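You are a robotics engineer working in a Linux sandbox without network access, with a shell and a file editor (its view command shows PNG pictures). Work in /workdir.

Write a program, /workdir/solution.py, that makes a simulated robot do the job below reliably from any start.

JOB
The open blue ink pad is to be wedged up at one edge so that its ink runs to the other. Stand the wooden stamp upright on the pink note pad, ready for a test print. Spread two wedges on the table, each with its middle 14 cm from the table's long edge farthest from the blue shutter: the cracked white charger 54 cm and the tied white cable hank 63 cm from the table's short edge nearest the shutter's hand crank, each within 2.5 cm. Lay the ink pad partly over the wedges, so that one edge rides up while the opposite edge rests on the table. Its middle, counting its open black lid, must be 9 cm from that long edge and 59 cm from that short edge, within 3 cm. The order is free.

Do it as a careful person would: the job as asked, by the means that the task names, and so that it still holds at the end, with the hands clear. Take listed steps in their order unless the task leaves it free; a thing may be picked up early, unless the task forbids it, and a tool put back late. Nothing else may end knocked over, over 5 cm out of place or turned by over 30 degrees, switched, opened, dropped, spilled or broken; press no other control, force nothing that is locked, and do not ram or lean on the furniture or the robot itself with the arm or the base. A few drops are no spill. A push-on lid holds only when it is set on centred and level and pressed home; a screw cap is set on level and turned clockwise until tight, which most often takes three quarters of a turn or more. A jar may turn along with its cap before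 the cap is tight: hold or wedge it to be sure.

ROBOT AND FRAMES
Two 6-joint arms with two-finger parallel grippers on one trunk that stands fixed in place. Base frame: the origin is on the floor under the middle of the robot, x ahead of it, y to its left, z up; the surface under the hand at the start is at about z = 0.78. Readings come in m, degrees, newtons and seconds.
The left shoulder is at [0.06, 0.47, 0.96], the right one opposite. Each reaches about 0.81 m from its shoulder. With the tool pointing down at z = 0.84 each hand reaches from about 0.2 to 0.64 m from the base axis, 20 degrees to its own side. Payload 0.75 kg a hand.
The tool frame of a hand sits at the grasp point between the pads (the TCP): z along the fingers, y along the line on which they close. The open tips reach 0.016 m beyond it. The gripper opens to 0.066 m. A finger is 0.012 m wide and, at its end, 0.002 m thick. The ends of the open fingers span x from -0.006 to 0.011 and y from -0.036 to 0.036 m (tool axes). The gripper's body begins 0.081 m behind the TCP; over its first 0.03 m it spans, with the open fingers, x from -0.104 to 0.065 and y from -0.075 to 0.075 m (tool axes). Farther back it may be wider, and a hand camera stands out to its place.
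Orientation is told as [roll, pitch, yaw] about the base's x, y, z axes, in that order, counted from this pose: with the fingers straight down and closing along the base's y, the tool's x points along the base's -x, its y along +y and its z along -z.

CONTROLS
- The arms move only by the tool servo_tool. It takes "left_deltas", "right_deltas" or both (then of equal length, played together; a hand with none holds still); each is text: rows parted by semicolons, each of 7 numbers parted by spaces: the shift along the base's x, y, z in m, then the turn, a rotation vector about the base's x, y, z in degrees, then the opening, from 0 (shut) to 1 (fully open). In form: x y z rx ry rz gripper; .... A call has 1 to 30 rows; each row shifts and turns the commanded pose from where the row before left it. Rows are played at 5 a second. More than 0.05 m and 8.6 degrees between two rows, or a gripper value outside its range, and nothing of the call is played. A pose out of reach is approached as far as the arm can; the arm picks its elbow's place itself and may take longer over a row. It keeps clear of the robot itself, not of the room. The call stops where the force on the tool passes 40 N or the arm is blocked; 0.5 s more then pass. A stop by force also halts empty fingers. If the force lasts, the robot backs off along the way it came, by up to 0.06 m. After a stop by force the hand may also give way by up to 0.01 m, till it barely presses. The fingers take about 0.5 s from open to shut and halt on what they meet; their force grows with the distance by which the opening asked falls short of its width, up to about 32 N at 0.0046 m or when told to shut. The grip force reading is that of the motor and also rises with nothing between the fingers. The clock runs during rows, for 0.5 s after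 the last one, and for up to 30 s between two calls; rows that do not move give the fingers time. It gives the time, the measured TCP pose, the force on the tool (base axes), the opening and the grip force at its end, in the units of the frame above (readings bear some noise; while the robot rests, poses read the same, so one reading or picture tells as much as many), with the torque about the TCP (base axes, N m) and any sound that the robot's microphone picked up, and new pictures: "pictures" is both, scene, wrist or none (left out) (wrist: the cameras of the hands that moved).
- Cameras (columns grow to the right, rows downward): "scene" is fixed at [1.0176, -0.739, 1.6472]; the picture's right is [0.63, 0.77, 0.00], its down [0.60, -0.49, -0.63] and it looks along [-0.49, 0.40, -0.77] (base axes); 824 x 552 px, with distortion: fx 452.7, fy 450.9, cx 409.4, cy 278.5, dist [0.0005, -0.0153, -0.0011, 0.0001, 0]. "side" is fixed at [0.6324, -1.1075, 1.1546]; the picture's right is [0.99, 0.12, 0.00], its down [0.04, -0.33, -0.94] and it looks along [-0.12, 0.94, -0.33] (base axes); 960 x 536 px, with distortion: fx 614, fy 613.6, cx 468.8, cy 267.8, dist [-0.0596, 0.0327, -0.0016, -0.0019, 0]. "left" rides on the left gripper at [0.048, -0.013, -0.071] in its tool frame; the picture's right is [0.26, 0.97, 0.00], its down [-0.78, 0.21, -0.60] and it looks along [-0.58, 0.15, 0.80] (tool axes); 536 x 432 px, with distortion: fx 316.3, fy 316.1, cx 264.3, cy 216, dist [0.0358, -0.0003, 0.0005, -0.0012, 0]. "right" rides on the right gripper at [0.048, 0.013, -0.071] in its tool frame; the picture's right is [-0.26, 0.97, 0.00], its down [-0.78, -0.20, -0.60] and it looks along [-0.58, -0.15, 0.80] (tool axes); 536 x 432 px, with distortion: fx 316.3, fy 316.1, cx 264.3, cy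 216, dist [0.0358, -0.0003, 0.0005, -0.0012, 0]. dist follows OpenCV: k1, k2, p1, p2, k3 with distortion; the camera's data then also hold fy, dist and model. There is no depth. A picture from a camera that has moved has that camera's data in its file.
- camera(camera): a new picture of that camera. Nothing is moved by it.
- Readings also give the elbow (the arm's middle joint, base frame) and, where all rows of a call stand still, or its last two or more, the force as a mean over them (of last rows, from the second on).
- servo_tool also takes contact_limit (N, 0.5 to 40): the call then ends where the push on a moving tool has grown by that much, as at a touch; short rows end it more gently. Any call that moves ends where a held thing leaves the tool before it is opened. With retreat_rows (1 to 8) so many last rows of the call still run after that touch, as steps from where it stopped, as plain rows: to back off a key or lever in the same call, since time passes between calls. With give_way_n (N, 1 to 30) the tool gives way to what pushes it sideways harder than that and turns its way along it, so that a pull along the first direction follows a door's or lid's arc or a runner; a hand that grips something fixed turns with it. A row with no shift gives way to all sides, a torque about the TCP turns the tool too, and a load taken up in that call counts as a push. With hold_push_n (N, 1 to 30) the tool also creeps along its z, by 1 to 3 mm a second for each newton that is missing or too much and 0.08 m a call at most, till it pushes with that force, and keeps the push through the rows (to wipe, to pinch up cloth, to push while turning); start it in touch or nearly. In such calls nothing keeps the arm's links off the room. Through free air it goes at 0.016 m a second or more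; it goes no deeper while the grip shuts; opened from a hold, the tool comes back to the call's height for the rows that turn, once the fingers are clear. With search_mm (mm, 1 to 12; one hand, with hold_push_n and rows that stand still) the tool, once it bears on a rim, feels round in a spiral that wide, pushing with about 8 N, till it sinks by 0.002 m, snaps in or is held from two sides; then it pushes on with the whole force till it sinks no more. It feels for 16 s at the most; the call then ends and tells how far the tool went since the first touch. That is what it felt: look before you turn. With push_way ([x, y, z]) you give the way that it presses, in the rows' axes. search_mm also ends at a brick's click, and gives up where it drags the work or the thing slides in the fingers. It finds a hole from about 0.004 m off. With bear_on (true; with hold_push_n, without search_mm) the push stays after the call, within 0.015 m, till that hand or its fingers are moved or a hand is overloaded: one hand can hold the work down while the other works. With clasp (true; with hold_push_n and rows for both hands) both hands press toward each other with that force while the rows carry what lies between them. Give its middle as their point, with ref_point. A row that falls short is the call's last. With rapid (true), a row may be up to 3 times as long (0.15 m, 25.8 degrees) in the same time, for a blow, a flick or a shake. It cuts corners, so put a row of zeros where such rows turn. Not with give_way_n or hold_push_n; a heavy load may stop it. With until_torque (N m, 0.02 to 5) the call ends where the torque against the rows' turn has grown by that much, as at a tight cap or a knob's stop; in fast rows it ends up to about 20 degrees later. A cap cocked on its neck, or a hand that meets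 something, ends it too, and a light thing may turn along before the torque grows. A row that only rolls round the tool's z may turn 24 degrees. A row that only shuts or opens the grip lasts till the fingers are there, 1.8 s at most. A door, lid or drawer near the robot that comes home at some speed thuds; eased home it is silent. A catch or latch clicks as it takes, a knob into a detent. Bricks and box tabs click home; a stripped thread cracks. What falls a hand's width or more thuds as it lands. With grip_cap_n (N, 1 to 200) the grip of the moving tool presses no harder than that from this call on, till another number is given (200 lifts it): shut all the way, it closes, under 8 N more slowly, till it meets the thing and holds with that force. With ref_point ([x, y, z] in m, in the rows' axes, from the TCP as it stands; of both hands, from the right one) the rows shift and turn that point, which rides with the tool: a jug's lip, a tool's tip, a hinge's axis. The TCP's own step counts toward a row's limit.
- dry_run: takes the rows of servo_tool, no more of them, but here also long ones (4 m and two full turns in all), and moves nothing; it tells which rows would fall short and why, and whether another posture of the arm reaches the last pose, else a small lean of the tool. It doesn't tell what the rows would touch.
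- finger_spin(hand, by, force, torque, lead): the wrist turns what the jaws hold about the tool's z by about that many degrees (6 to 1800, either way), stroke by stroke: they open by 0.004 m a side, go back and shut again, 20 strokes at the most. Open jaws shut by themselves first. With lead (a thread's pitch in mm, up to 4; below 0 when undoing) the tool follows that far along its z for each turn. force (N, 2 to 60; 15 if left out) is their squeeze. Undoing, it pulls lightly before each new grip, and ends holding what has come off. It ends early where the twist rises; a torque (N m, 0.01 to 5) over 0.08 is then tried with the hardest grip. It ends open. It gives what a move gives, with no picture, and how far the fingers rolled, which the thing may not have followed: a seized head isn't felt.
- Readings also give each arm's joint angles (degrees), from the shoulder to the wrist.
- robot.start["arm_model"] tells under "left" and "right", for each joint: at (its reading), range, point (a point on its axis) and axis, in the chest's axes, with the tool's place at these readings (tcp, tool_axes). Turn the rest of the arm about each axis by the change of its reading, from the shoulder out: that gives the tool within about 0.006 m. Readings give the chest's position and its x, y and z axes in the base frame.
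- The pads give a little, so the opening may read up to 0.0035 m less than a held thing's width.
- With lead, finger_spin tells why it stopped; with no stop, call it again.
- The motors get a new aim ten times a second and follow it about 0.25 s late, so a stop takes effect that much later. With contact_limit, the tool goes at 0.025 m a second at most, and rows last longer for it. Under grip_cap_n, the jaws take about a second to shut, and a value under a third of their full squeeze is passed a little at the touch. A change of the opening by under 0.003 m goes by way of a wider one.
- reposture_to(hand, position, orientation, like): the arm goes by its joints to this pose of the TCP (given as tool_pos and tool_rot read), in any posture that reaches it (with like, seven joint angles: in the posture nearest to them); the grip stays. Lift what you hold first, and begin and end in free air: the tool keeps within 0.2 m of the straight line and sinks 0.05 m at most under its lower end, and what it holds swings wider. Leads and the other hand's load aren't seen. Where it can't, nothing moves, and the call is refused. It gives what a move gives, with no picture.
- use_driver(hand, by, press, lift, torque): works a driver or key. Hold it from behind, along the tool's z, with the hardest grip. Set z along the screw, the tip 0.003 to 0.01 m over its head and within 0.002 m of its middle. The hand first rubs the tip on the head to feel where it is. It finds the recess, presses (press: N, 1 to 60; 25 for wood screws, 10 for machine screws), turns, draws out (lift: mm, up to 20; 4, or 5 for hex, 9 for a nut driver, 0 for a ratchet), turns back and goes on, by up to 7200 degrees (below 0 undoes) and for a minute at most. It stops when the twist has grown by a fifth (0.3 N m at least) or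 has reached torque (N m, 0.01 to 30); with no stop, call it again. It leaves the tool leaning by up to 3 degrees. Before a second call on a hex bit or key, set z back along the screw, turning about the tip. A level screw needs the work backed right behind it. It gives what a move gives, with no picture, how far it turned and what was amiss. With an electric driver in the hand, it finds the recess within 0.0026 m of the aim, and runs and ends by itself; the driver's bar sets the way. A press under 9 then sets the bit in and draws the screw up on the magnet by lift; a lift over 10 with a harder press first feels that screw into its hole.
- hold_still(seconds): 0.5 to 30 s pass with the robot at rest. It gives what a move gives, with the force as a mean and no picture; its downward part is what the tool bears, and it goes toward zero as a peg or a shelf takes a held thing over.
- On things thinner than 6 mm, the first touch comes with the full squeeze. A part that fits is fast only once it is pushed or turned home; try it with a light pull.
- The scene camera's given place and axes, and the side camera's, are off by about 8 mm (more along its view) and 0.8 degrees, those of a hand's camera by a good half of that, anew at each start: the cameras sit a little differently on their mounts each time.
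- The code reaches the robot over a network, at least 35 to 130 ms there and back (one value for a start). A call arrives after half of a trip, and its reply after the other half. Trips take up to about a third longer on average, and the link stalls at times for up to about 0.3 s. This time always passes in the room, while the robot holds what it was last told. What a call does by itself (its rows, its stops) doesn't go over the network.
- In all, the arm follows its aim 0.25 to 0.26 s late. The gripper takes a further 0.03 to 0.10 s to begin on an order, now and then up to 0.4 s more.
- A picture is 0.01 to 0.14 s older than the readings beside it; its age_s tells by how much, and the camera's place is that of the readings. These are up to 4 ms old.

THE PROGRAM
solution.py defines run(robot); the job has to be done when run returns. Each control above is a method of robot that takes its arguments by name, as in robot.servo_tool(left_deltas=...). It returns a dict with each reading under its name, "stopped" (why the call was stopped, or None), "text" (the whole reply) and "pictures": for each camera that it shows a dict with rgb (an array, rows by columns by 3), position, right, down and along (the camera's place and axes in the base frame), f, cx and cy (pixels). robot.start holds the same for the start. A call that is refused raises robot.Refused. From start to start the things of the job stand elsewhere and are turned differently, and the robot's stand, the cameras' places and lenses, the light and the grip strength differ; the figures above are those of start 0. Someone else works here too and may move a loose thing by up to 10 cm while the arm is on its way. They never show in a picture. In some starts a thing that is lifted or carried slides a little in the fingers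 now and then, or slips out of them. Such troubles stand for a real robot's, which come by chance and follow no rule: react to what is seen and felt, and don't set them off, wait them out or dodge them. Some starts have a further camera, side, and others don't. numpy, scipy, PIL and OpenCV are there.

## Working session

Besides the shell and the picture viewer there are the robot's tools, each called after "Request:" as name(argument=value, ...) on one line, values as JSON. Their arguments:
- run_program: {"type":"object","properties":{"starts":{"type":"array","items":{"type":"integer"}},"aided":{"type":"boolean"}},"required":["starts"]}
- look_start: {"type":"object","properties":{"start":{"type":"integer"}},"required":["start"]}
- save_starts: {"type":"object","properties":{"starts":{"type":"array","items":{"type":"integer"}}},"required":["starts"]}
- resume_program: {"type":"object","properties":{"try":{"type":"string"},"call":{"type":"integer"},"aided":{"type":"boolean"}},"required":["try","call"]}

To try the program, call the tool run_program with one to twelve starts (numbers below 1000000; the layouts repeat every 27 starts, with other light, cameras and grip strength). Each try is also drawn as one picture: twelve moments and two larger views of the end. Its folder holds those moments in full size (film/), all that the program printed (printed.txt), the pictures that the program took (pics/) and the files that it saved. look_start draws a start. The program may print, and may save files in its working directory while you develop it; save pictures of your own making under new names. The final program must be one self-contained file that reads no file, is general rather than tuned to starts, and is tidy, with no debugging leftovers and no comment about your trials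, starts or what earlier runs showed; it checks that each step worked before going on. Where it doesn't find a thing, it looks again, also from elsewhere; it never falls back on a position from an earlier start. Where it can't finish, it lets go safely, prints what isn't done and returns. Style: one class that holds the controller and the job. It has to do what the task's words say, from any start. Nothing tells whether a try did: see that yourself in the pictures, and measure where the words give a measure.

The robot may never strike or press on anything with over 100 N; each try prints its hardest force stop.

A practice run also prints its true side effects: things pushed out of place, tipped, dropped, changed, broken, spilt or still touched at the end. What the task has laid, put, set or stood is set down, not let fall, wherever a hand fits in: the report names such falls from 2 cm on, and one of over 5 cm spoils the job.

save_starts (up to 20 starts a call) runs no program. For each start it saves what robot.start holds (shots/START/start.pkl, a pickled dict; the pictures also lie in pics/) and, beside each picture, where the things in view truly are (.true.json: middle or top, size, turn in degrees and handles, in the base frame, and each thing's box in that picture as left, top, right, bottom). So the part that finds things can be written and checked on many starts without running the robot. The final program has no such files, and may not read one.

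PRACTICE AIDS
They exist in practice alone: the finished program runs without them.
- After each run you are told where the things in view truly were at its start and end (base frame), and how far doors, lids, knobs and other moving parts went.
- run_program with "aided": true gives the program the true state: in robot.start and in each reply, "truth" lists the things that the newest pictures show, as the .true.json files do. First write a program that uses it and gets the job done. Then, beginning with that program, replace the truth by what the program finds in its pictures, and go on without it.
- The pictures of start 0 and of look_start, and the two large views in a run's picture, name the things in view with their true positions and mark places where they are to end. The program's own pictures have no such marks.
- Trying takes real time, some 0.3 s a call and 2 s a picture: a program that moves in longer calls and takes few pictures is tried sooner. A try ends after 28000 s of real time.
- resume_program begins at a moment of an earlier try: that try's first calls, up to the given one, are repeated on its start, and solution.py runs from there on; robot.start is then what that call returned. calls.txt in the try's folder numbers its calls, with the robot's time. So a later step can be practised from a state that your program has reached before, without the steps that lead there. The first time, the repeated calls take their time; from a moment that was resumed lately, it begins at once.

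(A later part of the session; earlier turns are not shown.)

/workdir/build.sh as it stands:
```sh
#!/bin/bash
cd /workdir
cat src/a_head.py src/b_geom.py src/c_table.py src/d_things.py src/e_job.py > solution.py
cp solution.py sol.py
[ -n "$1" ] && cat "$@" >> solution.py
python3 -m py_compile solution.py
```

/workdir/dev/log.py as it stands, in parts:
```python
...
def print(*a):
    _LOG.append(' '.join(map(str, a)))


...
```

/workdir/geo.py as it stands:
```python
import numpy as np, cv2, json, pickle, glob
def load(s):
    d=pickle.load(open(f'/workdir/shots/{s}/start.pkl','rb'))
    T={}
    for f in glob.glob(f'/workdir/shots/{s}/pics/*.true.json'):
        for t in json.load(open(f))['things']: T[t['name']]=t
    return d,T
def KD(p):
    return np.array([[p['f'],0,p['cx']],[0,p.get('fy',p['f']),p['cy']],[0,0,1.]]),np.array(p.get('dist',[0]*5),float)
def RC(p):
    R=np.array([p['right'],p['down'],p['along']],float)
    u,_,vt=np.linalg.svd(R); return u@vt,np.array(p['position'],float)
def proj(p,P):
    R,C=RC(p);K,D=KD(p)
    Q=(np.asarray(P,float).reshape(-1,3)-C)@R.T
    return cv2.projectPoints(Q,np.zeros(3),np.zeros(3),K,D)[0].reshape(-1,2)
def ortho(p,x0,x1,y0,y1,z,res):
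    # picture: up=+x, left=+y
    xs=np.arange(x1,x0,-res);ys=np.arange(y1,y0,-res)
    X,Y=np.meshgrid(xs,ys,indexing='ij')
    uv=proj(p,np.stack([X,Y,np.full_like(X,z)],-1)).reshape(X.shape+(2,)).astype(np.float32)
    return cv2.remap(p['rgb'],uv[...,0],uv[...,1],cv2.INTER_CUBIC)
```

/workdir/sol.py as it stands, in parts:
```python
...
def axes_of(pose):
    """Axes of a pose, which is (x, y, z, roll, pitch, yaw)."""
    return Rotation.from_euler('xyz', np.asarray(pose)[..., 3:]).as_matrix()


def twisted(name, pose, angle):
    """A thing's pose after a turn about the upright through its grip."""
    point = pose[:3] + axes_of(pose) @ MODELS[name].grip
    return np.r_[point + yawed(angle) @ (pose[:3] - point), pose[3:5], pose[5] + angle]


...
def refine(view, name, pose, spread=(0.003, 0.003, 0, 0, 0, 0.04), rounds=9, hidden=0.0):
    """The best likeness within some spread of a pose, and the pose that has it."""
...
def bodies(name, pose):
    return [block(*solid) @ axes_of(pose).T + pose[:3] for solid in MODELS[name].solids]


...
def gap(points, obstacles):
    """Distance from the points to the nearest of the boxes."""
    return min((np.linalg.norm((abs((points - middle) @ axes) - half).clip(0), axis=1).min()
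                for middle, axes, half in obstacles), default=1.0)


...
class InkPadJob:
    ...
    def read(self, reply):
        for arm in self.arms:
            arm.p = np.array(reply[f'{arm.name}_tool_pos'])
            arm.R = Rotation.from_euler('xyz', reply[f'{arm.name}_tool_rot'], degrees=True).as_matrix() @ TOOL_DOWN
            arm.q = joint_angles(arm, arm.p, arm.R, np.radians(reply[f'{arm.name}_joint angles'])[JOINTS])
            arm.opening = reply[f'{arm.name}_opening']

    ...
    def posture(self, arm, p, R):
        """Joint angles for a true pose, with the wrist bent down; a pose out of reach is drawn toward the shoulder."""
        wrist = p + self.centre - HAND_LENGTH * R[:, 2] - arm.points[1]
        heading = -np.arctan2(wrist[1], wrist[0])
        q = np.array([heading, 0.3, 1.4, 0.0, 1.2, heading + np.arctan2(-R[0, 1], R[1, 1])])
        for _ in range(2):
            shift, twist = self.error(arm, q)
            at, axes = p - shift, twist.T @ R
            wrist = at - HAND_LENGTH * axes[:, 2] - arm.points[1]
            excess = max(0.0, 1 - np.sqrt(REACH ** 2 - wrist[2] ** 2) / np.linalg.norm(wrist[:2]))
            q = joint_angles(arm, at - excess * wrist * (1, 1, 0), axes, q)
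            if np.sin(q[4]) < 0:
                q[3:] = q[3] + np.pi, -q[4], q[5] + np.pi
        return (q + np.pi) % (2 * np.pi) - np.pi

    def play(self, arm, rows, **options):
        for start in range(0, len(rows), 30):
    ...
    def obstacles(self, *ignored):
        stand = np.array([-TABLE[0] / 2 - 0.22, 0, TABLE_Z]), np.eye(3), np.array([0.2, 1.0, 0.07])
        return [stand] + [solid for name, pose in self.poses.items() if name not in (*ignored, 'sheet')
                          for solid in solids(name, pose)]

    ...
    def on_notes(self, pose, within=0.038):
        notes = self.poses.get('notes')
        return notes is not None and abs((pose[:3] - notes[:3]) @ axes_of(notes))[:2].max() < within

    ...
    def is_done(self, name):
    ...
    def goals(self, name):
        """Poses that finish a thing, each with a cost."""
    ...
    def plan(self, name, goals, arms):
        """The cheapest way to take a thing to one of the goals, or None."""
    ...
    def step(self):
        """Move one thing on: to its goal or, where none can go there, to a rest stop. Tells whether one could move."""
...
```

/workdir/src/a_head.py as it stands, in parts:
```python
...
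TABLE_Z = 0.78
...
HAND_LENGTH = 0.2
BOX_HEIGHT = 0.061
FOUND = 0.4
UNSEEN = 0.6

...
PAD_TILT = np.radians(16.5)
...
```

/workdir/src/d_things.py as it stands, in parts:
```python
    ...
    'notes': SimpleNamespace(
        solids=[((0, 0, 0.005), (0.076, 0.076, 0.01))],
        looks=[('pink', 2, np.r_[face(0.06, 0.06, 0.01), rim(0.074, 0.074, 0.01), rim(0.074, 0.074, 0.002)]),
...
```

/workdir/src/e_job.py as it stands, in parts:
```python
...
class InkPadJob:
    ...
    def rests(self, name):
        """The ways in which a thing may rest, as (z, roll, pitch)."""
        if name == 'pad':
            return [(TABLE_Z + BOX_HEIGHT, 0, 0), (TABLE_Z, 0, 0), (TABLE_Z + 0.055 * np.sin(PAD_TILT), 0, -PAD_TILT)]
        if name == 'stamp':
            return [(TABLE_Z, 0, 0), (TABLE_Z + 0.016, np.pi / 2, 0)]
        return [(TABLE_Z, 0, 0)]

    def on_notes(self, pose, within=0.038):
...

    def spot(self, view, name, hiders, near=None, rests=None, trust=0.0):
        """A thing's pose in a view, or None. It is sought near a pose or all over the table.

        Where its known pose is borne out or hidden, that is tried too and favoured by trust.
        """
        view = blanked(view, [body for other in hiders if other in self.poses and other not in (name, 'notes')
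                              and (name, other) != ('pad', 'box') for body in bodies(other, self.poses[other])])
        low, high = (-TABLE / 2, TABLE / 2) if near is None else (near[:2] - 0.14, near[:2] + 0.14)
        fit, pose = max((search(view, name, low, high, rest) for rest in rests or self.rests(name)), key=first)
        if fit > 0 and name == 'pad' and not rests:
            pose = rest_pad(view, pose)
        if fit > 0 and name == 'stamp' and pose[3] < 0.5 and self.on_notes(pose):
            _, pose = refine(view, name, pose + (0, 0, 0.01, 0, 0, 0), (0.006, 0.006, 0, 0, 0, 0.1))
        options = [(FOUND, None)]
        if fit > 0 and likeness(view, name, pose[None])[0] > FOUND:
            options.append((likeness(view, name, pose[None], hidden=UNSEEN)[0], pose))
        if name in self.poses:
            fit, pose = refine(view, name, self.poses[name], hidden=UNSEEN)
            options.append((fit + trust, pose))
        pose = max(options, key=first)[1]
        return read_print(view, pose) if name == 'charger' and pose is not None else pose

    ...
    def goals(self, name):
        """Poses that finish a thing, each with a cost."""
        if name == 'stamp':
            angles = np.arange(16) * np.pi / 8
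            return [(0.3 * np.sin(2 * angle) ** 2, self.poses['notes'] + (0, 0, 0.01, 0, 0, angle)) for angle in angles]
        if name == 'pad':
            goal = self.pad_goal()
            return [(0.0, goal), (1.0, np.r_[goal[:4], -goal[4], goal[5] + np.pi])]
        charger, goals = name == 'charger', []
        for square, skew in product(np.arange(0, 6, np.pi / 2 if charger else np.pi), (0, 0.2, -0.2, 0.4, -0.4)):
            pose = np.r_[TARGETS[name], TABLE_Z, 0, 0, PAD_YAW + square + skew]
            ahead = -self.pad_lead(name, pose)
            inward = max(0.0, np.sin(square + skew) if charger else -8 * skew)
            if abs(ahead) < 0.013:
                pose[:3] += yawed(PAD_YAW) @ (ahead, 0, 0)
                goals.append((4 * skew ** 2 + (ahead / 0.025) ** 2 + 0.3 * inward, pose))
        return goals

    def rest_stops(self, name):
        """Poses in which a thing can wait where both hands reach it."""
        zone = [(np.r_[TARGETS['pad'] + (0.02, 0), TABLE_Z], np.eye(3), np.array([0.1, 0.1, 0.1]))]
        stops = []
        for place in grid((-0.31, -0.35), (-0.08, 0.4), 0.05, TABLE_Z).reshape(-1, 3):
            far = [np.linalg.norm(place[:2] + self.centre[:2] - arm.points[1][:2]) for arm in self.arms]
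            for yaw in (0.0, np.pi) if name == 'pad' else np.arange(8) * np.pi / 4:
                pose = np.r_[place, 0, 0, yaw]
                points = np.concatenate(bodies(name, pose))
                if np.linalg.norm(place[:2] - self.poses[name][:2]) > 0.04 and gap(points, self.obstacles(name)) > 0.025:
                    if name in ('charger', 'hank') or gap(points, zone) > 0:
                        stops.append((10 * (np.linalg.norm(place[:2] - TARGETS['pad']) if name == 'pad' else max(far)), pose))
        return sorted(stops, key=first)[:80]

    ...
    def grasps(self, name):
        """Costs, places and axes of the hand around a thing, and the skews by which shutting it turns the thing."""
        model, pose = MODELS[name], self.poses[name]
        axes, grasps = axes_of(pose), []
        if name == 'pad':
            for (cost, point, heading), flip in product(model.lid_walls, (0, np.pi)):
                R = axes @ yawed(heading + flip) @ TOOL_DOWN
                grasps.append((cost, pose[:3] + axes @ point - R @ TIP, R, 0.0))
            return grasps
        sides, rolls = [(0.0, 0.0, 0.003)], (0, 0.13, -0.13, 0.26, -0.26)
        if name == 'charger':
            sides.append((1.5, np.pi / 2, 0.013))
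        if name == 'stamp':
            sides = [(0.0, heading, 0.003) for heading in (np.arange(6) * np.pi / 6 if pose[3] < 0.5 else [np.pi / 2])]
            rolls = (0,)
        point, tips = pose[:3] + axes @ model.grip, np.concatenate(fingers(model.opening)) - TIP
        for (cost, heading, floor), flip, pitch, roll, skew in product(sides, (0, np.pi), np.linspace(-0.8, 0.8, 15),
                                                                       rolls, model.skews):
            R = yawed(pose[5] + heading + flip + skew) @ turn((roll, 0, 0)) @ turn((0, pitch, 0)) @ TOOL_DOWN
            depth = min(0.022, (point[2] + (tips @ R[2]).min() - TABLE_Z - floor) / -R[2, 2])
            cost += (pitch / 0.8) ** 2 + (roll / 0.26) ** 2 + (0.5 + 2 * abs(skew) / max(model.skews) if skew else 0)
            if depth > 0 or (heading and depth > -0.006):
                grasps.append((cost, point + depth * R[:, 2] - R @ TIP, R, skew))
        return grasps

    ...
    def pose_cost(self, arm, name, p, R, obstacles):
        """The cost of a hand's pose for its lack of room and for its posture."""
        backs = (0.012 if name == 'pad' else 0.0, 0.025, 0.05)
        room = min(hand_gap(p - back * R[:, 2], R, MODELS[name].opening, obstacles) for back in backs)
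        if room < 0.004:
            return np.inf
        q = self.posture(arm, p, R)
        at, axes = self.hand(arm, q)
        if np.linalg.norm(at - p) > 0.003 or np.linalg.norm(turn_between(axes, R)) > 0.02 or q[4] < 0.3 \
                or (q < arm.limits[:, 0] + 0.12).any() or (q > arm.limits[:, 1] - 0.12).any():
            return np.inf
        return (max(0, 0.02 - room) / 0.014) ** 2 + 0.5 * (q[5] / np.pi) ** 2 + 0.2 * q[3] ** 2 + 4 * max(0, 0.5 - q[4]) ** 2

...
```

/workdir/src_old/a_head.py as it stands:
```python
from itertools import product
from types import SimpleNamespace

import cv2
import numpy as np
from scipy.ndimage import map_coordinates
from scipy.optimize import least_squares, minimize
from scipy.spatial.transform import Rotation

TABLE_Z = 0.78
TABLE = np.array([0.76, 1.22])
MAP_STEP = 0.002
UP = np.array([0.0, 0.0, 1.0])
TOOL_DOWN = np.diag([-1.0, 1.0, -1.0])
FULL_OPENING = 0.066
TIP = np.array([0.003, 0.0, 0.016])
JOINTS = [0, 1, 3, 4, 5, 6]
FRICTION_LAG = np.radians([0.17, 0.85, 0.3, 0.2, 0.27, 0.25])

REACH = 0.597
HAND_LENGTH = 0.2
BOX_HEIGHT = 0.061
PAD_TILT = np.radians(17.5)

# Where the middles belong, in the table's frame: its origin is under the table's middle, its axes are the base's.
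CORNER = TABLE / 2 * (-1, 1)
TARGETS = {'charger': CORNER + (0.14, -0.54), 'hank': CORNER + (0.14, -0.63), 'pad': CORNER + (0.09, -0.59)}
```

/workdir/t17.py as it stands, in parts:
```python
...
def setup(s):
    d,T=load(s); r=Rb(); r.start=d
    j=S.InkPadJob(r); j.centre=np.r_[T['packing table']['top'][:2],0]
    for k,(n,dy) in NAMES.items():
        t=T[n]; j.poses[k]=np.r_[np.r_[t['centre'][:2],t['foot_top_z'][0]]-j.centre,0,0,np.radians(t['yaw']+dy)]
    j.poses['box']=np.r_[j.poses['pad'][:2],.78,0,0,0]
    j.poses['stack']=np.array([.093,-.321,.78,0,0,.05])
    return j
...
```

```bash
cd /workdir && python3 - <<'E'
s=open('src/e_job.py').read()
s=s.replace("""        return (q + np.pi) % (2 * np.pi) - np.pi

    def play""","""        return np.clip((q + np.pi) % (2 * np.pi) - np.pi, arm.limits[:, 0] + 0.07, arm.limits[:, 1] - 0.07)

    def play""")
open('src/e_job.py','w').write(s)
E
./build.sh; cat > t24.py <<'E'
import numpy as np, sys, time
import sol as S
from t17 import setup
from multiprocessing import Pool
def one(a):
    s,k=a
    j=setup(s); rng=np.random.default_rng(100*s+k)
    for n in ('charger','hank'): j.poses[n]=min(j.goals(n),key=S.first)[1]
    a,b=j.poses['stamp'][:2],j.poses['notes'][:2]
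    for _ in range(100):
        mid=a+(b-a)*rng.uniform(0,1.2)+rng.normal(0,.03,2); yaw=rng.uniform(-np.pi,np.pi)
        pose=np.r_[mid,.796,np.pi/2,0,yaw]; pose[:3]-=S.axes_of(pose)@(0,0,.039)
        if S.gap(np.concatenate(S.bodies('stamp',pose)),j.obstacles('stamp','notes'))>0.002 and pose[0]>-.35: break
    if j.on_notes(np.r_[mid,.78,0,0,0],0.04): pose[2]+=.01
    j.poses['stamp']=pose; log=[]; t=time.time()
    def transfer(plan,goals):
        p,R,sk=plan.pick; a=plan.arm; st=S.twisted(plan.name,j.poses[plan.name],sk)
        ch=S.axes_of(plan.goal)@S.axes_of(st).T
        p2,R2=ch@(p-st[:3])+plan.goal[:3],ch@R
        q=np.degrees(j.posture(a,p,R)); q2=np.degrees(j.posture(a,p2,R2))
        if plan.name=='stamp': log.append(f"{'*' if goals!=j.goals else ''}{a.name[0]} c{plan.cost:.1f} lean{np.degrees(np.arccos(-R[2,2])):.0f}/{np.degrees(np.arccos(-R2[2,2])):.0f} J4 {q[3]:.0f}/{q2[3]:.0f} J5 {q[4]:.0f}/{q2[4]:.0f} J6 {q[5]:.0f}/{q2[5]:.0f} r{plan.goal[3]:.0f}")
        j.poses[plan.name]=plan.goal
    j.transfer=transfer
    j.poses.pop('pad')
    for _ in range(4):
        if j.is_done('stamp') or not j.step(): break
    return s,np.round(1000*mid),round(np.degrees(yaw)),j.is_done('stamp'),' | '.join(log),round(time.time()-t,1)
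if __name__=='__main__':
    print(np.degrees(setup(0).arms[1].limits).round().tolist())
    R=Pool(4).map(one,[(s,k) for s in range(27) for k in range(int(sys.argv[1]))])
    for r in R[:int(sys.argv[2])]: print(*r)
    print(sum(r[3] for r in R),len(R),max(r[-1] for r in R))
E
nproc; time python3 t24.py 2 30
```

```text
2
[[-175.0, 175.0], [-104.0, 70.0], [2.0, 178.0], [-175.0, 175.0], [-105.0, 126.0], [-175.0, 175.0]]
0 [-240. -375.] -174 True r c1.7 lean33/57 J4 -27/-19 J5 65/96 J6 147/-15 r0 1.5
0 [-180. -365.] 162 True r c1.7 lean33/57 J4 -18/-19 J5 80/96 J6 152/-15 r0 1.4
1 [-216. -262.] -165 False  3.2
1 [-305. -271.] 33 False  2.0
2 [-213. -295.] -116 False  1.8
2 [-305. -301.] 33 False  2.0
3 [-316. -123.] -89 False  2.0
3 [-311. -185.] 154 False  1.9
4 [-269. -288.] -43 False  1.5
4 [-264. -304.] 128 True r c2.9 lean20/70 J4 2/-23 J5 72/118 J6 6/161 r0 1.3
5 [-236. -200.] -32 True r c2.5 lean26/64 J4 29/81 J5 21/60 J6 -48/52 r0 1.4
5 [-228. -128.] 21 False  2.0
6 [-189. -292.] 137 True r c1.8 lean20/70 J4 -7/26 J5 87/109 J6 -19/-162 r0 0.7
6 [-234. -249.] -7 True r c1.7 lean33/57 J4 52/23 J5 40/98 J6 -111/19 r0 0.8
7 [-168. -317.] -16 True r c2.0 lean33/57 J4 55/67 J5 36/65 J6 -108/56 r0 1.7
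7 [-214. -130.] 179 True l c2.1 lean33/57 J4 31/67 J5 45/20 J6 -60/102 r0 0.6
8 [-246. -340.] -153 False  1.8
8 [-235. -317.] -27 False  1.9
9 [-222. -358.] -122 True r c1.8 lean39/51 J4 -64/8 J5 42/114 J6 125/10 r0 1.5
9 [-317. -325.] 128 False  1.9
10 [-180. -369.] -107 False  2.1
10 [-186. -446.] 129 False  2.1
11 [-197. -161.] -178 True r c2.1 lean13/77 J4 -9/47 J5 83/104 J6 -41/-152 r0 0.9
11 [-241. -263.] 129 True r c1.7 lean33/57 J4 -0/39 J5 99/89 J6 -1/-149 r0 1.2
12 [-242. -437.] -114 False  1.8
12 [-214. -407.] -32 False  1.8
13 [-309. -238.] -156 True r c4.0 lean7/83 J4 -8/50 J5 46/118 J6 -59/-145 r0 0.6
13 [ -64. -345.] -170 True r c1.7 lean33/57 J4 -32/-17 J5 78/118 J6 118/-18 r0 1.2
14 [ -75. -375.] 180 True r c1.7 lean33/57 J4 -28/25 J5 81/104 J6 132/23 r0 1.5
14 [-190. -379.] 116 False  2.0
25 54 3.6
real	0m24.256s
user	0m46.003s
sys	0m0.445s
```

```bash
cd /workdir && python3 - <<'E'
s=open('src/e_job.py').read()
s=s.replace("""            sides = [(0.0, heading, 0.003) for heading in (np.arange(6) * np.pi / 6 if pose[3] < 0.5 else [np.pi / 2])]
            rolls = (0,)
""","""            lying = [(0.0, np.pi / 2, 0.003), (1.0, np.pi / 2, 0.0125)]
            sides, rolls = lying if pose[3] > 0.5 else [(0.0, k * np.pi / 6, 0.003) for k in range(6)], (0,)
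""")
open('src/e_job.py','w').write(s)
s=open('src/d_things.py').read()
s=s.replace("solids=[((0, 0, 0.005), (0.076, 0.076, 0.01))],","solids=[((0, 0, 0.004), (0.076, 0.076, 0.008))],")
open('src/d_things.py','w').write(s)
E
./build.sh; sed -i 's/Pool(4)/Pool(2)/' t24.py; time python3 t24.py 3 81 | grep -v "True [rl]"
```

```text
[[-175.0, 175.0], [-104.0, 70.0], [2.0, 178.0], [-175.0, 175.0], [-105.0, 126.0], [-175.0, 175.0]]
4 [-269. -288.] -43 False  2.6
8 [-339. -308.] -138 False  1.9
15 [-119. -167.] 36 False  0.9
16 [-116. -423.] 111 False  2.4
25 [-335. -383.] -151 False  2.0
26 [ -55. -288.] 140 False  1.6
75 81 2.6
real	0m35.183s
user	1m4.873s
sys	0m0.697s
```

```bash
cd /workdir && python3 - <<'E'
s=open('src/e_job.py').read()
s=s.replace("""        stops = []
        for place in""","""        stops, rest = [], LYING if self.poses[name][3] > 1 else FLAT
        for place in""")
s=s.replace("pose = np.r_[place, 0, 0, yaw]","pose = np.r_[place[:2], rest, yaw]")
s=s.replace("""        if name == 'pad':
            return [(TABLE_Z + BOX_HEIGHT, 0, 0), (TABLE_Z, 0, 0), (TABLE_Z + 0.055 * np.sin(PAD_TILT), 0, -PAD_TILT)]
        if name == 'stamp':
            return [(TABLE_Z, 0, 0), (TABLE_Z + 0.016, np.pi / 2, 0)]
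        return [(TABLE_Z, 0, 0)]
""","""        return {'pad': [ON_BOX, FLAT, WEDGED], 'stamp': [FLAT, LYING]}.get(name, [FLAT])
""")
s=s.replace("""        if fit > 0 and name == 'stamp' and pose[3] < 0.5 and self.on_notes(pose):
            _, pose = refine(view, name, pose + (0, 0, 0.01, 0, 0, 0), (0.006, 0.006, 0, 0, 0, 0.1))
""","""        if fit > 0 and name == 'stamp':
            pose = self.rest_stamp(view, pose)
""")
s=s.replace("""    def spot(self, view""","""    def rest_stamp(self, view, pose):
        \"\"\"The stamp's pose, raised where its block or its knob rests on the notes.\"\"\"
        foot, knob = (NOTES_HEIGHT * self.on_notes(pose[:3] + axes_of(pose) @ (0, 0, z), 0.04) for z in (0.01, 0.062))
        raised = pose + (0, 0, foot, (foot - knob) / 0.052, 0, 0)
        return refine(view, 'stamp', raised, (0.006, 0.006, 0, 0, 0, 0.1))[1] if foot or knob else pose

    def spot(self, view""")
s=s.replace("pose[3] < 0.5","pose[3] < 1").replace("pose[3] > 0.5","pose[3] > 1")
s=s.replace("self.poses['notes'] + (0, 0, 0.01, 0, 0, angle)","self.poses['notes'] + (0, 0, NOTES_HEIGHT, 0, 0, angle)")
s=s.replace("backs = (0.012 if name == 'pad' else 0.0, 0.025, 0.05)","backs = (0.003 if name == 'pad' else 0.0, 0.025, 0.05)")
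open('src/e_job.py','w').write(s)
s=open('src/a_head.py').read()
s=s.replace("BOX_HEIGHT = 0.061\n","BOX_HEIGHT = 0.061\nNOTES_HEIGHT = 0.01\n")
s+="""
# Ways in which a thing may rest, as (z, roll, pitch).
FLAT = (TABLE_Z, 0, 0)
LYING = (TABLE_Z + 0.016, np.pi / 2, 0)
ON_BOX = (TABLE_Z + BOX_HEIGHT, 0, 0)
WEDGED = (TABLE_Z + 0.055 * np.sin(PAD_TILT), 0, -PAD_TILT)
"""
open('src/a_head.py','w').write(s)
E
./build.sh; sed -i 's/if j.on_notes(np.r_\[mid,.78,0,0,0\],0.04): pose\[2\]+=.01/f,kn=(.01*j.on_notes(pose[:3]+S.axes_of(pose)@(0,0,z),.04) for z in (.01,.062)); pose+=(0,0,f,(f-kn)\/.052,0,0)/' t24.py; time python3 t24.py 6 200 | grep -v "True [rl]"; python3 t17.py 0 27 | cut -c1-330
```

```text
[[-175.0, 175.0], [-104.0, 70.0], [2.0, 178.0], [-175.0, 175.0], [-105.0, 126.0], [-175.0, 175.0]]
0 [-316. -392.] -151 True *r c6.6 lean0/11 J4 0/-6 J5 32/62 J6 97/-25 r2 | r c1.9 lean26/64 J4 46/-20 J5 22/101 J6 -78/-14 r0 3.9
0 [-317. -428.] -77 True *r c6.1 lean0/11 J4 0/-6 J5 29/62 J6 12/-25 r2 | r c1.9 lean26/64 J4 46/-20 J5 22/101 J6 -78/-14 r0 4.2
8 [-339. -308.] -138 True *r c9.1 lean20/31 J4 27/-16 J5 45/84 J6 51/-26 r2 | r c1.9 lean33/57 J4 66/14 J5 28/108 J6 -111/13 r0 4.7
8 [-334. -218.] -138 True *r c7.6 lean33/33 J4 43/-17 J5 51/84 J6 47/-26 r2 | r c1.9 lean33/57 J4 66/14 J5 28/108 J6 -111/13 r0 3.6
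13 [-336. -242.] -30 True *r c8.4 lean33/33 J4 -7/-17 J5 76/84 J6 -9/-26 r2 | r c1.9 lean33/57 J4 66/-17 J5 28/118 J6 -111/-18 r0 3.1
15 [-119. -167.] 36 False  2.1
15 [-181. -297.] -66 True *r c6.1 lean0/0 J4 0/-0 J5 56/56 J6 3/-41 r2 | r c1.7 lean33/57 J4 54/4 J5 31/112 J6 -96/3 r0 7.7
16 [-116. -423.] 111 True *r c6.3 lean7/7 J4 1/-4 J5 49/59 J6 -10/148 r2 | r c1.8 lean33/57 J4 61/5 J5 26/111 J6 -100/5 r0 5.1
16 [-312. -433.] -138 True *r c8.0 lean7/4 J4 -11/-3 J5 34/59 J6 85/-33 r2 | r c1.8 lean33/57 J4 61/5 J5 26/111 J6 -100/5 r0 3.4
17 [ -71. -312.] 169 True *r c6.8 lean20/20 J4 22/-10 J5 53/76 J6 107/-27 r2 | r c2.1 lean33/57 J4 61/-49 J5 26/93 J6 -100/-52 r0 4.3
18 [-157. -379.] -81 True *r c6.8 lean0/0 J4 -0/-0 J5 46/43 J6 -4/-45 r2 | r c2.0 lean33/57 J4 67/-24 J5 30/110 J6 -120/-25 r0 5.6
22 [-226. -322.] -54 True *r c7.9 lean0/0 J4 -0/-0 J5 41/49 J6 -2/-30 r2 | r c2.0 lean26/64 J4 46/24 J5 22/116 J6 -78/22 r0 4.6
25 [-335. -383.] -151 True *r c8.2 lean26/37 J4 35/-20 J5 48/103 J6 48/-32 r2 | r c1.7 lean33/57 J4 54/-11 J5 31/111 J6 -96/-11 r0 3.3
26 [ -55. -288.] 140 True *r c7.4 lean33/33 J4 34/-15 J5 29/92 J6 123/-26 r2 | r c2.0 lean33/57 J4 61/44 J5 26/99 J6 -100/46 r0 3.6
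161 162 7.7
0 cha l c0.9 lean13 roll0 sk0 J3 52/79 J6 -145/-27 yaw96 | han r c0.6 lean10 roll7 sk0 J3 49/67 J6 49/57 yaw6 | sta r c0.0 lean0 roll0 sk0 J3 79/138 J6 -16/-8 yaw60 | pad l c1.9 lean0 roll0 sk0 J3 112/97 J6 -57/-12 yaw6 [] 3.8
1 cha r c1.5 lean33 roll-7 sk0 J3 58/49 J6 82/-62 yaw276 | han l c2.4 lean39 roll0 sk0 J3 50/57 J6 67/91 yaw6 | sta r c0.1 lean13 roll0 sk0 J3 58/107 J6 -16/15 yaw44 | pad l c1.9 lean0 roll0 sk0 J3 62/65 J6 -67/-24 yaw6 [] 2.9
2 cha r c1.5 lean33 roll-7 sk0 J3 78/49 J6 81/-62 yaw276 | han r c1.4 lean33 roll0 sk0 J3 46/77 J6 57/79 yaw6 | sta r c0.1 lean13 roll0 sk0 J3 57/109 J6 2/-24 yaw-73 | pad l c1.9 lean0 roll0 sk0 J3 75/65 J6 -60/-24 yaw6 [] 2.5
3 cha l c3.1 lean33 roll7 sk-13 J3 46/82 J6 -127/-18 yaw276 | han l c0.3 lean0 roll0 sk0 J3 67/87 J6 28/61 yaw6 | sta r c0.0 lean0 roll0 sk0 J3 70/75 J6 -18/10 yaw264 | pad l c1.9 lean0 roll0 sk0 J3 107/108 J6 -86/-13 yaw6 [] 3.4
4 cha r c2.1 lean40 roll-7 sk0 J3 69/46 J6 71/-31 yaw264 | han l c0.3 lean0 roll0 sk0 J3 69/87 J6 41/61 yaw6 | sta r c0.0 lean0 roll0 sk0 J3 105/120 J6 20/-2 yaw258 | pad l c1.9 lean0 roll0 sk0 J3 106/108 J6 -82/-13 yaw6 [] 2.3
5 cha r c3.2 lean46 roll-7 sk0 J3 64/49 J6 48/-61 yaw264 | han r c0.8 lean26 roll0 sk0 J3 54/54 J6 53/66 yaw6 | sta r c0.0 lean0 roll0 sk0 J3 77/60 J6 8/6 yaw-83 | pad l c1.9 lean0 roll0 sk0 J3 74/80 J6 -77/-25 yaw6 [] 2.4
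6 cha r c1.5 lean27 roll7 sk0 J3 96/50 J6 23/123 yaw96 | han r c0.5 lean10 roll7 sk0 J3 76/61 J6 41/44 yaw6 | sta r c0.0 lean0 roll0 sk0 J3 59/131 J6 7/12 yaw-31 | pad l c1.9 lean0 roll0 sk0 J3 75/65 J6 -60/-24 yaw6 [] 3.0
7 cha r c1.7 lean27 roll-7 sk0 J3 97/42 J6 66/-47 yaw96 | han l c1.3 lean26 roll0 sk0 J3 44/78 J6 60/86 yaw6 | sta r c0.0 lean0 roll0 sk0 J3 98/72 J6 -11/-4 yaw286 | pad l c1.9 lean0 roll0 sk0 J3 86/90 J6 -70/-19 yaw6 [] 1.2
8 cha r c1.9 lean21 roll-7 sk0 J3 40/51 J6 -63/-61 yaw107 | han l c1.0 lean20 roll0 sk0 J3 55/50 J6 59/87 yaw17 | sta r c0.0 lean0 roll0 sk0 J3 114/125 J6 -7/-5 yaw99 | pad l c1.5 lean0 roll0 sk0 J3 62/76 J6 -62/-18 yaw6 [] 1.8
9 cha r c3.0 lean46 roll-7 sk0 J3 73/49 J6 91/-61 yaw264 | sta r c0.0 lean0 roll0 sk0 J3 91/111 J6 -21/14 yaw111 | han l c4.0 lean39 roll0 sk-29 J3 50/76 J6 28/97 yaw6 | pad l c1.8 lean0 roll0 sk0 J3 81/80 J6 -65/-25 yaw6 [] 1.8
10 han r c0.2 lean7 roll0 sk0 J3 60/65 J6 47/53 yaw6 | sta r c0.0 lean0 roll0 sk0 J3 78/116 J6 -9/9 yaw242 | cha r c5.2 lean39 roll0 sk-13 J3 64/50 J6 49/82 yaw276 | pad l c1.9 lean0 roll0 sk0 J3 57/76 J6 -63/-18 yaw6 [] 1.6
11 cha r c1.7 lean33 roll-7 sk0 J3 56/51 J6 24/-56 yaw96 | han r c0.5 lean10 roll7 sk0 J3 80/56 J6 59/52 yaw6 | sta r c0.0 lean0 roll0 sk0 J3 70/122 J6 -6/-18 yaw152 | pad l c1.9 lean0 roll0 sk0 J3 86/89 J6 -70/-19 yaw6 [] 2.1
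12 cha r c1.7 lean33 roll-7 sk0 J3 88/43 J6 104/-52 yaw276 | han r c0.4 lean13 roll0 sk0 J3 57/52 J6 43/59 yaw6 | sta r c0.0 lean0 roll0 sk0 J3 84/125 J6 -16/16 yaw301 | pad l c1.9 lean0 roll0 sk0 J3 98/89 J6 -59/-19 yaw6 [] 1.8
13 cha r c0.9 lean20 roll0 sk0 J3 74/45 J6 26/-48 yaw96 | sta r c0.0 lean7 roll0 sk0 J3 62/115 J6 11/-30 yaw151 | han r c3.6 lean39 roll0 sk14 J3 44/88 J6 45/99 yaw6 | pad l c1.9 lean0 roll0 sk0 J3 80/76 J6 -65/-18 yaw6 [] 1.5
14 cha r c1.2 lean27 roll-7 sk0 J3 94/49 J6 -94/-41 yaw276 | han r c0.3 lean7 roll0 sk0 J3 90/57 J6 56/60 yaw6 | sta r c0.0 lean0 roll0 sk0 J3 93/121 J6 -22/13 yaw347 | pad l c1.9 lean0 roll0 sk0 J3 84/97 J6 -65/-12 yaw6 [] 1.8
15 cha r c2.8 lean40 roll-7 sk0 J3 91/43 J6 -93/-26 yaw253 | han r c2.7 lean26 roll0 sk-14 J3 46/54 J6 71/66 yaw6 | sta r c0.0 lean0 roll0 sk0 J3 58/124 J6 11/6 yaw288 | pad l c1.5 lean0 roll0 sk0 J3 88/80 J6 -64/-25 yaw6 [] 1.8
16 cha r c1.7 lean33 roll7 sk0 J3 72/53 J6 -32/123 yaw96 | han r c2.3 lean39 roll0 sk0 J3 49/73 J6 72/92 yaw6 | sta r c0.1 lean7 roll0 sk0 J3 64/128 J6 -0/45 yaw187 | pad l c1.9 lean0 roll0 sk0 J3 91/89 J6 -63/-19 yaw6 [] 2.0
17 cha r c2.0 lean33 roll-7 sk0 J3 46/51 J6 -70/-56 yaw96 | han l c0.6 lean13 roll0 sk0 J3 60/71 J6 50/71 yaw6 | sta r c0.3 lean20 roll0 sk0 J3 75/100 J6 27/-47 yaw192 | pad l c1.9 lean0 roll0 sk0 J3 87/89 J6 -71/-19 yaw6 [] 1.6
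18 cha r c2.7 lean33 roll0 sk0 J3 56/75 J6 -20/-72 yaw186 | han l c1.8 lean26 roll0 sk0 J3 69/45 J6 62/70 yaw-6 | sta r c0.0 lean0 roll0 sk0 J3 74/113 J6 -12/-10 yaw242 | pad l c1.9 lean0 roll0 sk0 J3 82/59 J6 -66/-18 yaw6 [] 1.3
19 cha r c2.1 lean40 roll-7 sk0 J3 77/46 J6 88/-31 yaw264 | han l c0.8 lean20 roll0 sk0 J3 46/96 J6 53/86 yaw6 | sta r c0.0 lean0 roll0 sk0 J3 87/106 J6 -19/24 yaw111 | pad l c1.9 lean0 roll0 sk0 J3 88/108 J6 -71/-13 yaw6 [] 1.3
20 cha r c1.9 lean33 roll-7 sk0 J3 45/70 J6 24/-66 yaw96 | han r c0.5 lean10 roll7 sk0 J3 87/74 J6 44/49 yaw6 | sta r c0.0 lean0 roll0 sk0 J3 75/114 J6 -7/-2 yaw-13 | pad l c1.9 lean0 roll0 sk0 J3 53/76 J6 -65/-18 yaw6 [] 2.0
21 cha r c3.1 lean40 roll7 sk0 J3 48/46 J6 -71/153 yaw253 | han r c0.8 lean20 roll0 sk0 J3 63/52 J6 54/47 yaw17 | sta r c0.0 lean0 roll0 sk0 J3 83/115 J6 21/3 yaw175 | pad l c1.5 lean0 roll0 sk0 J3 99/80 J6 -62/-25 yaw6 [] 1.8
22 cha r c1.9 lean26 roll0 sk0 J3 73/43 J6 -81/-29 yaw264 | han r c0.5 lean13 roll0 sk0 J3 50/63 J6 55/65 yaw6 | sta r c0.0 lean0 roll0 sk0 J3 83/115 J6 6/-24 yaw90 | pad l c1.8 lean0 roll0 sk0 J3 112/97 J6 -57/-12 yaw6 [] 2.1
23 cha l c1.5 lean21 roll-7 sk0 J3 55/86 J6 139/35 yaw186 | sta r c0.0 lean0 roll0 sk0 J3 88/126 J6 24/-19 yaw14 | han l c3.6 lean39 roll0 sk-14 J3 45/88 J6 48/111 yaw6 | pad l c1.9 lean0 roll0 sk0 J3 100/97 J6 -70/-12 yaw6 [] 1.4
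24 cha r c1.8 lean27 roll-7 sk0 J3 97/41 J6 1/-47 yaw96 | han r c2.2 lean39 roll0 sk0 J3 49/73 J6 61/92 yaw6 | sta r c0.0 lean0 roll0 sk0 J3 75/113 J6 0/19 yaw73 | pad l c2.0 lean0 roll0 sk0 J3 49/89 J6 -69/-19 yaw6 [] 1.4
25 cha r c2.5 lean40 roll-7 sk0 J3 63/48 J6 92/-51 yaw84 | han r c1.0 lean20 roll0 sk0 J3 64/52 J6 -136/47 yaw197 | sta r c0.0 lean0 roll0 sk0 J3 78/123 J6 2/-18 yaw-56 | pad l c1.9 lean0 roll0 sk0 J3 97/80 J6 -62/-25 yaw6 [] 1.7
26 cha l c1.8 lean33 roll-7 sk0 J3 42/105 J6 33/-88 yaw276 | han l c0.3 lean7 roll0 sk0 J3 57/67 J6 40/64 yaw6 | sta r c0.2 lean13 roll0 sk0 J3 59/104 J6 10/17 yaw145 | pad l c1.9 lean0 roll0 sk0 J3 91/90 J6 -78/-19 yaw6 [] 0.9
real	2m23.371s
user	3m15.911s
sys	0m1.088s
```

```bash
cd /workdir && ./build.sh dev/log.py dev/drop.py
```

```text
(no output)
```

Request:
run_program(starts=[2,7,8,1], aided=true)

```text
start 2: the program ran to its end; ended at 1047 s after 383 calls; force stops 1, the hardest at 40 N; side effects: none; picture: runs/023_start2/film.png
truly, at the start (base frame, m): rubber stamp middle [0.644, -0.357, 0.819], turned -111.0 degrees; sticky notes middle [0.433, -0.258, 0.785], turned -73.0 degrees; cracked wall charger middle [0.465, -0.102, 0.793], turned -97.0 degrees; packing table top [0.68, 0.0, 0.78], turned -90.0 degrees; tied cable hank middle [0.592, -0.071, 0.788], turned -90.0 degrees; ink pad middle [0.441, 0.2, 0.849], turned 0.0 degrees; flap of the unsealed speaker box middle [0.441, 0.135, 0.812], turned to 0.0 degrees (shut 0.0, open 70.0); unsealed speaker box middle [0.441, 0.2, 0.811], turned 0.0 degrees
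truly, at the end (base frame, m): rubber stamp middle [0.432, -0.259, 0.829], turned 17.0 degrees; sticky notes middle [0.432, -0.258, 0.785], turned -74.0 degrees; cracked wall charger middle [0.45, 0.075, 0.793], turned 8.0 degrees; packing table top [0.68, 0.0, 0.78], turned -90.0 degrees; tied cable hank middle [0.431, -0.019, 0.788], turned -85.0 degrees; ink pad middle [0.388, 0.024, 0.802], turned -175.0 degrees; unsealed speaker box middle [0.441, 0.2, 0.811], turned 0.0 degrees; flap of the unsealed speaker box middle [0.441, 0.135, 0.812], turned to 0.0 degrees (shut 0.0, open 70.0)
truly, parts that move: flap of the unsealed speaker box turns from 0 (shut) to 70 (open) degrees: 0 at the start, 0 to 0 on the way, 0 at the end; curled stray label end turns from 0 (shut) to 90 (open) degrees: -64 at the start, -64 to -64 on the way, -64 at the end; second strip of backing paper turns from 0 (shut) to 100 (open) degrees: -4 at the start, -4 to -4 on the way, -4 at the end; end of the label in the tenth column of the first  turns from 0 (shut) to 90 (open) degrees: -0 at the start, -0 to -0 on the way, -0 at the end; end of the label in the ninth column of the first  turns from 0 (shut) to 90 (open) degrees: -0 at the start, -0 to -0 on the way, -0 at the end; end of the label in the eighth column of the first turns from 0 (shut) to 90 (open) degrees: -0 at the start, -0 to -0 on the way, -0 at the end; end of the label in the sixth column of the first  turns from 0 (shut) to 90 (open) degrees: -0 at the start, -0 to -0 on the way, -0 at the end; flap of the sealed speaker box marked f turns from 0 (shut) to 70 (open) degrees: -0 at the start, -0 to -0 on the way, -0 at the end
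plan {'pad': (0.45, 0), 'stamp': (0.7, 0.6)}
DROPPED stamp 0.7 [-216. -282.  796.] tilt 89 yaw -68.0
Looking again, because forced drop.
DROPPED pad 0.45 [-265.   25.  804.] tilt 13 yaw -5.0
Looking again, because forced drop.
  [203] STOP stopped in row 19 (right hand): the force on the tool passed its limit at 40 N (the readings are from after the stop); the commanded pose
Looking again, because the right arm stopped: stopped in row 19 (right hand): the force on the tool passed its limit at 40 N (the readings are from af
The job is done.
cpu 313 s, robot 1044 s, calls 382
SCORE charger 10,5 z13 t0 y-82 | hank -9,1 z8 t0 y5 | stamp 0,-1 z49 t0 y17 | pad -2,4 z22 t16 y-175

start 7: the program ran to its end; ended at 354 s after 147 calls; force stops 0; side effects: none; picture: runs/023_start7/film.png
truly, at the start (base frame, m): rubber stamp middle [0.475, -0.358, 0.819], turned -94.0 degrees; sticky notes middle [0.441, -0.126, 0.785], turned 106.0 degrees; cracked wall charger middle [0.513, -0.241, 0.793], turned 85.0 degrees; packing table top [0.63, 0.05, 0.78], turned -90.0 degrees; tied cable hank middle [0.519, 0.02, 0.788], turned -90.0 degrees; ink pad middle [0.45, 0.295, 0.849], turned 0.0 degrees; seal label middle [0.657, -0.232, 0.899], turned 94.0 degrees; seal end of the sealed speaker box marked f middle [0.661, -0.232, 0.903], turned to 90.0 degrees (shut 0.0, open 90.0); flap of the sealed speaker box marked f middle [0.658, -0.231, 0.874], turned to -0.0 degrees (shut 0.0, open 70.0); seal end of the loosely sealed speaker box middle [0.657, -0.321, 0.907], turned to 22.0 degrees (shut 0.0, open 90.0); seal label middle [0.655, -0.321, 0.899], turned 95.0 degrees; seal label middle [0.657, -0.229, 0.837], turned 97.0 degrees; flap of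 the loosely sealed speaker box middle [0.657, -0.322, 0.874], turned to -0.0 degrees (shut 0.0, open 70.0); flap of the unsealed speaker box middle [0.45, 0.23, 0.812], turned to 0.0 degrees (shut 0.0, open 70.0); flap of the sealed speaker box marked d middle [0.659, -0.23, 0.812], turned to 0.0 degrees (shut 0.0, open 70.0); seal label middle [0.657, -0.319, 0.837], turned 96.0 degrees
truly, at the end (base frame, m): rubber stamp middle [0.444, -0.126, 0.829], turned 21.0 degrees; sticky notes middle [0.441, -0.126, 0.785], turned 106.0 degrees; cracked wall charger middle [0.395, 0.125, 0.793], turned -173.0 degrees; packing table top [0.63, 0.05, 0.78], turned -90.0 degrees; tied cable hank middle [0.382, 0.026, 0.788], turned -83.0 degrees; ink pad middle [0.336, 0.075, 0.803], turned 6.0 degrees; unsealed speaker box middle [0.45, 0.295, 0.811], turned 0.0 degrees; flap of the unsealed speaker box middle [0.45, 0.23, 0.812], turned to 0.0 degrees (shut 0.0, open 70.0)
truly, parts that move: seal end of the sealed speaker box marked f turns from 0 (shut) to 90 (open) degrees: 90 at the start, 90 to 90 on the way, 90 at the end; flap of the sealed speaker box marked f turns from 0 (shut) to 70 (open) degrees: -0 at the start, -0 to -0 on the way, -0 at the end; seal end of the loosely sealed speaker box turns from 0 (shut) to 90 (open) degrees: 22 at the start, 22 to 22 on the way, 22 at the end; flap of the loosely sealed speaker box turns from 0 (shut) to 70 (open) degrees: -0 at the start, -0 to -0 on the way, -0 at the end; flap of the unsealed speaker box turns from 0 (shut) to 70 (open) degrees: 0 at the start, 0 to 0 on the way, 0 at the end; flap of the sealed speaker box marked d turns from 0 (shut) to 70 (open) degrees: 0 at the start, 0 to 0 on the way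, 0 at the end; curled stray label end turns from 0 (shut) to 90 (open) degrees: -64 at the start, -64 to -64 on the way, -64 at the end; second strip of backing paper turns from 0 (shut) to 100 (open) degrees: -4 at the start, -4 to -4 on the way, -4 at the end
plan {'pad': (0.6, 0), 'stamp': (0.5, -0.6)}
DROPPED stamp 0.5 [-143. -292.  796.] tilt 89 yaw -89.0
Looking again, because forced drop.
DROPPED pad 0.6 [-317.  128.  802.] tilt 16 yaw 7.0
Looking again, because forced drop.
The job is done.
cpu 80 s, robot 350 s, calls 146
SCORE charger 5,5 z13 t0 y-263 | hank -8,-4 z8 t0 y7 | stamp 3,0 z49 t0 y21 | pad -4,5 z23 t16 y6

start 8: the program ran to its end; ended at 410 s after 168 calls; force stops 0; side effects: none; picture: runs/023_start8/film.png
truly, at the start (base frame, m): rubber stamp middle [0.418, -0.384, 0.819], turned 81.0 degrees; sticky notes middle [0.322, -0.292, 0.785], turned 9.0 degrees; cracked wall charger middle [0.577, -0.072, 0.793], turned -180.0 degrees; packing table top [0.63, 0.0, 0.78], turned -90.0 degrees; tied cable hank middle [0.48, 0.033, 0.788], turned -90.0 degrees; ink pad middle [0.481, 0.2, 0.849], turned 0.0 degrees; flap of the unsealed speaker box middle [0.481, 0.135, 0.812], turned to 0.0 degrees (shut 0.0, open 70.0); unsealed speaker box middle [0.481, 0.2, 0.811], turned 0.0 degrees; seal label middle [0.657, -0.282, 0.899], turned 94.0 degrees; seal end of the sealed speaker box marked f middle [0.661, -0.282, 0.903], turned to 90.0 degrees (shut 0.0, open 90.0); flap of the sealed speaker box marked f middle [0.658, -0.281, 0.874], turned to -0.0 degrees (shut 0.0, open 70.0); seal end of the loosely sealed speaker box middle [0.657, -0.371, 0.907], turned to 22.0 degrees (shut 0.0, open 90.0); seal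 label middle [0.655, -0.371, 0.899], turned 95.0 degrees; flap of the loosely sealed speaker box middle [0.657, -0.372, 0.874], turned to -0.0 degrees (shut 0.0, open 70.0); seal label middle [0.657, -0.279, 0.837], turned 97.0 degrees; flap of the sealed speaker box marked d middle [0.659, -0.28, 0.812], turned to 0.0 degrees (shut 0.0, open 70.0)
truly, at the end (base frame, m): rubber stamp middle [0.322, -0.293, 0.829], turned 166.0 degrees; sticky notes middle [0.324, -0.282, 0.785], turned 5.0 degrees; cracked wall charger middle [0.402, 0.072, 0.793], turned -164.0 degrees; packing table top [0.63, 0.0, 0.78], turned -90.0 degrees; tied cable hank middle [0.384, -0.017, 0.788], turned -83.0 degrees; ink pad middle [0.333, 0.024, 0.802], turned 4.0 degrees; unsealed speaker box middle [0.481, 0.2, 0.811], turned 0.0 degrees; flap of the unsealed speaker box middle [0.481, 0.135, 0.812], turned to 0.0 degrees (shut 0.0, open 70.0); seal label middle [0.657, -0.282, 0.899], turned 94.0 degrees; seal end of the loosely sealed speaker box middle [0.657, -0.371, 0.907], turned to 22.0 degrees (shut 0.0, open 90.0); seal label middle [0.655, -0.371, 0.899], turned 95.0 degrees
truly, parts that move: flap of the unsealed speaker box turns from 0 (shut) to 70 (open) degrees: 0 at the start, 0 to 0 on the way, 0 at the end; seal end of the sealed speaker box marked f turns from 0 (shut) to 90 (open) degrees: 90 at the start, 90 to 90 on the way, 90 at the end; flap of the sealed speaker box marked f turns from 0 (shut) to 70 (open) degrees: -0 at the start, -0 to -0 on the way, -0 at the end; seal end of the loosely sealed speaker box turns from 0 (shut) to 90 (open) degrees: 22 at the start, 22 to 22 on the way, 22 at the end; flap of the loosely sealed speaker box turns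 from 0 (shut) to 70 (open) degrees: -0 at the start, -0 to -0 on the way, -0 at the end; flap of the sealed speaker box marked d turns from 0 (shut) to 70 (open) degrees: 0 at the start, 0 to 0 on the way, 0 at the end; curled stray label end turns from 0 (shut) to 90 (open) degrees: -64 at the start, -64 to -64 on the way, -64 at the end; second strip of backing paper turns from 0 (shut) to 100 (open) degrees: -4 at the start, -4 to -4 on the way, -4 at the end
plan {'pad': (0.8, 0), 'stamp': (0.9, 0.6)}
DROPPED stamp 0.9 [-316. -291.  806.] tilt 89 yaw 99.0
Looking again, because forced drop.
DROPPED pad 0.8 [-293.   60.  805.] tilt 12 yaw -13.0
Looking again, because forced drop.
The job is done.
cpu 102 s, robot 406 s, calls 167
SCORE charger 12,2 z13 t0 y-254 | hank -6,3 z8 t0 y7 | stamp -2,-11 z49 t0 y166 | pad -7,4 z22 t13 y4

start 1: the program ran to its end; ended at 478 s after 195 calls; force stops 0; side effects: none; picture: runs/023_start1/film.png
truly, at the start (base frame, m): rubber stamp middle [0.609, -0.251, 0.819], turned 65.0 degrees; sticky notes middle [0.456, -0.285, 0.785], turned -46.0 degrees; cracked wall charger middle [0.536, -0.142, 0.793], turned -115.0 degrees; packing table top [0.68, 0.0, 0.78], turned -90.0 degrees; tied cable hank middle [0.587, 0.055, 0.788], turned -90.0 degrees; ink pad middle [0.5, 0.238, 0.849], turned 0.0 degrees; flap of the unsealed speaker box middle [0.5, 0.173, 0.812], turned to 0.0 degrees (shut 0.0, open 70.0); unsealed speaker box middle [0.5, 0.238, 0.811], turned 0.0 degrees; curled stray label middle [0.638, 0.028, 0.78], turned 115.0 degrees; curled stray label end middle [0.644, 0.031, 0.784], turned to -64.0 degrees (shut 0.0, open 90.0); label sheet middle [0.706, 0.075, 0.78], turned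 -83.0 degrees
truly, at the end (base frame, m): rubber stamp middle [0.459, -0.286, 0.829], turned 45.0 degrees; sticky notes middle [0.456, -0.285, 0.785], turned -46.0 degrees; cracked wall charger middle [0.449, 0.072, 0.793], turned 6.0 degrees; packing table top [0.68, 0.0, 0.78], turned -90.0 degrees; tied cable hank middle [0.431, -0.021, 0.788], turned -79.0 degrees; ink pad middle [0.385, 0.018, 0.802], turned 8.0 degrees; unsealed speaker box middle [0.5, 0.238, 0.811], turned 0.0 degrees
truly, parts that move: flap of the unsealed speaker box turns from 0 (shut) to 70 (open) degrees: 0 at the start, 0 to 0 on the way, 0 at the end; curled stray label end turns from 0 (shut) to 90 (open) degrees: -64 at the start, -64 to -64 on the way, -64 at the end; second strip of backing paper turns from 0 (shut) to 100 (open) degrees: -4 at the start, -4 to -4 on the way, -4 at the end; end of the label in the tenth column of the first  turns from 0 (shut) to 90 (open) degrees: -0 at the start, -0 to -0 on the way, -0 at the end; end of the label in the ninth column of the first  turns from 0 (shut) to 90 (open) degrees: -0 at the start, -0 to -0 on the way, -0 at the end; end of the label in the eighth column of the first turns from 0 (shut) to 90 (open) degrees: -0 at the start, -0 to -0 on the way, -0 at the end; end of the label in the sixth column of the first  turns from 0 (shut) to 90 (open) degrees: -0 at the start, -0 to -0 on the way, -0 at the end; seal end of the sealed speaker box marked f turns from 0 (shut) to 90 (open) degrees: 90 at the start, 90 to 90 on the way, 90 at the end
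plan {'pad': (0.6, 0), 'stamp': (0.5, -0.6)}
Looking again, because the charger has moved.
Looking again, because the charger has moved.
Looking again, because the charger has moved.
DROPPED stamp 0.5 [-133. -298.  819.] tilt 0 yaw 66.0
Looking again, because forced drop.
  [137] STOP stopped in row 5 (left hand): the held thing left the tool; the commanded pose is now the measured one
Looking again, because the left arm stopped: stopped in row 5 (left hand): the held thing left the tool; the commanded pose is now the measured one.
DROPPED pad 0.6 [-314.   44.  801.] tilt 14 yaw 10.0
Looking again, because forced drop.
The job is done.
cpu 123 s, robot 474 s, calls 194
SCORE charger 9,2 z13 t0 y-84 | hank -9,-1 z8 t0 y11 | stamp 3,-1 z49 t0 y45 | pad -5,-2 z22 t15 y8
```

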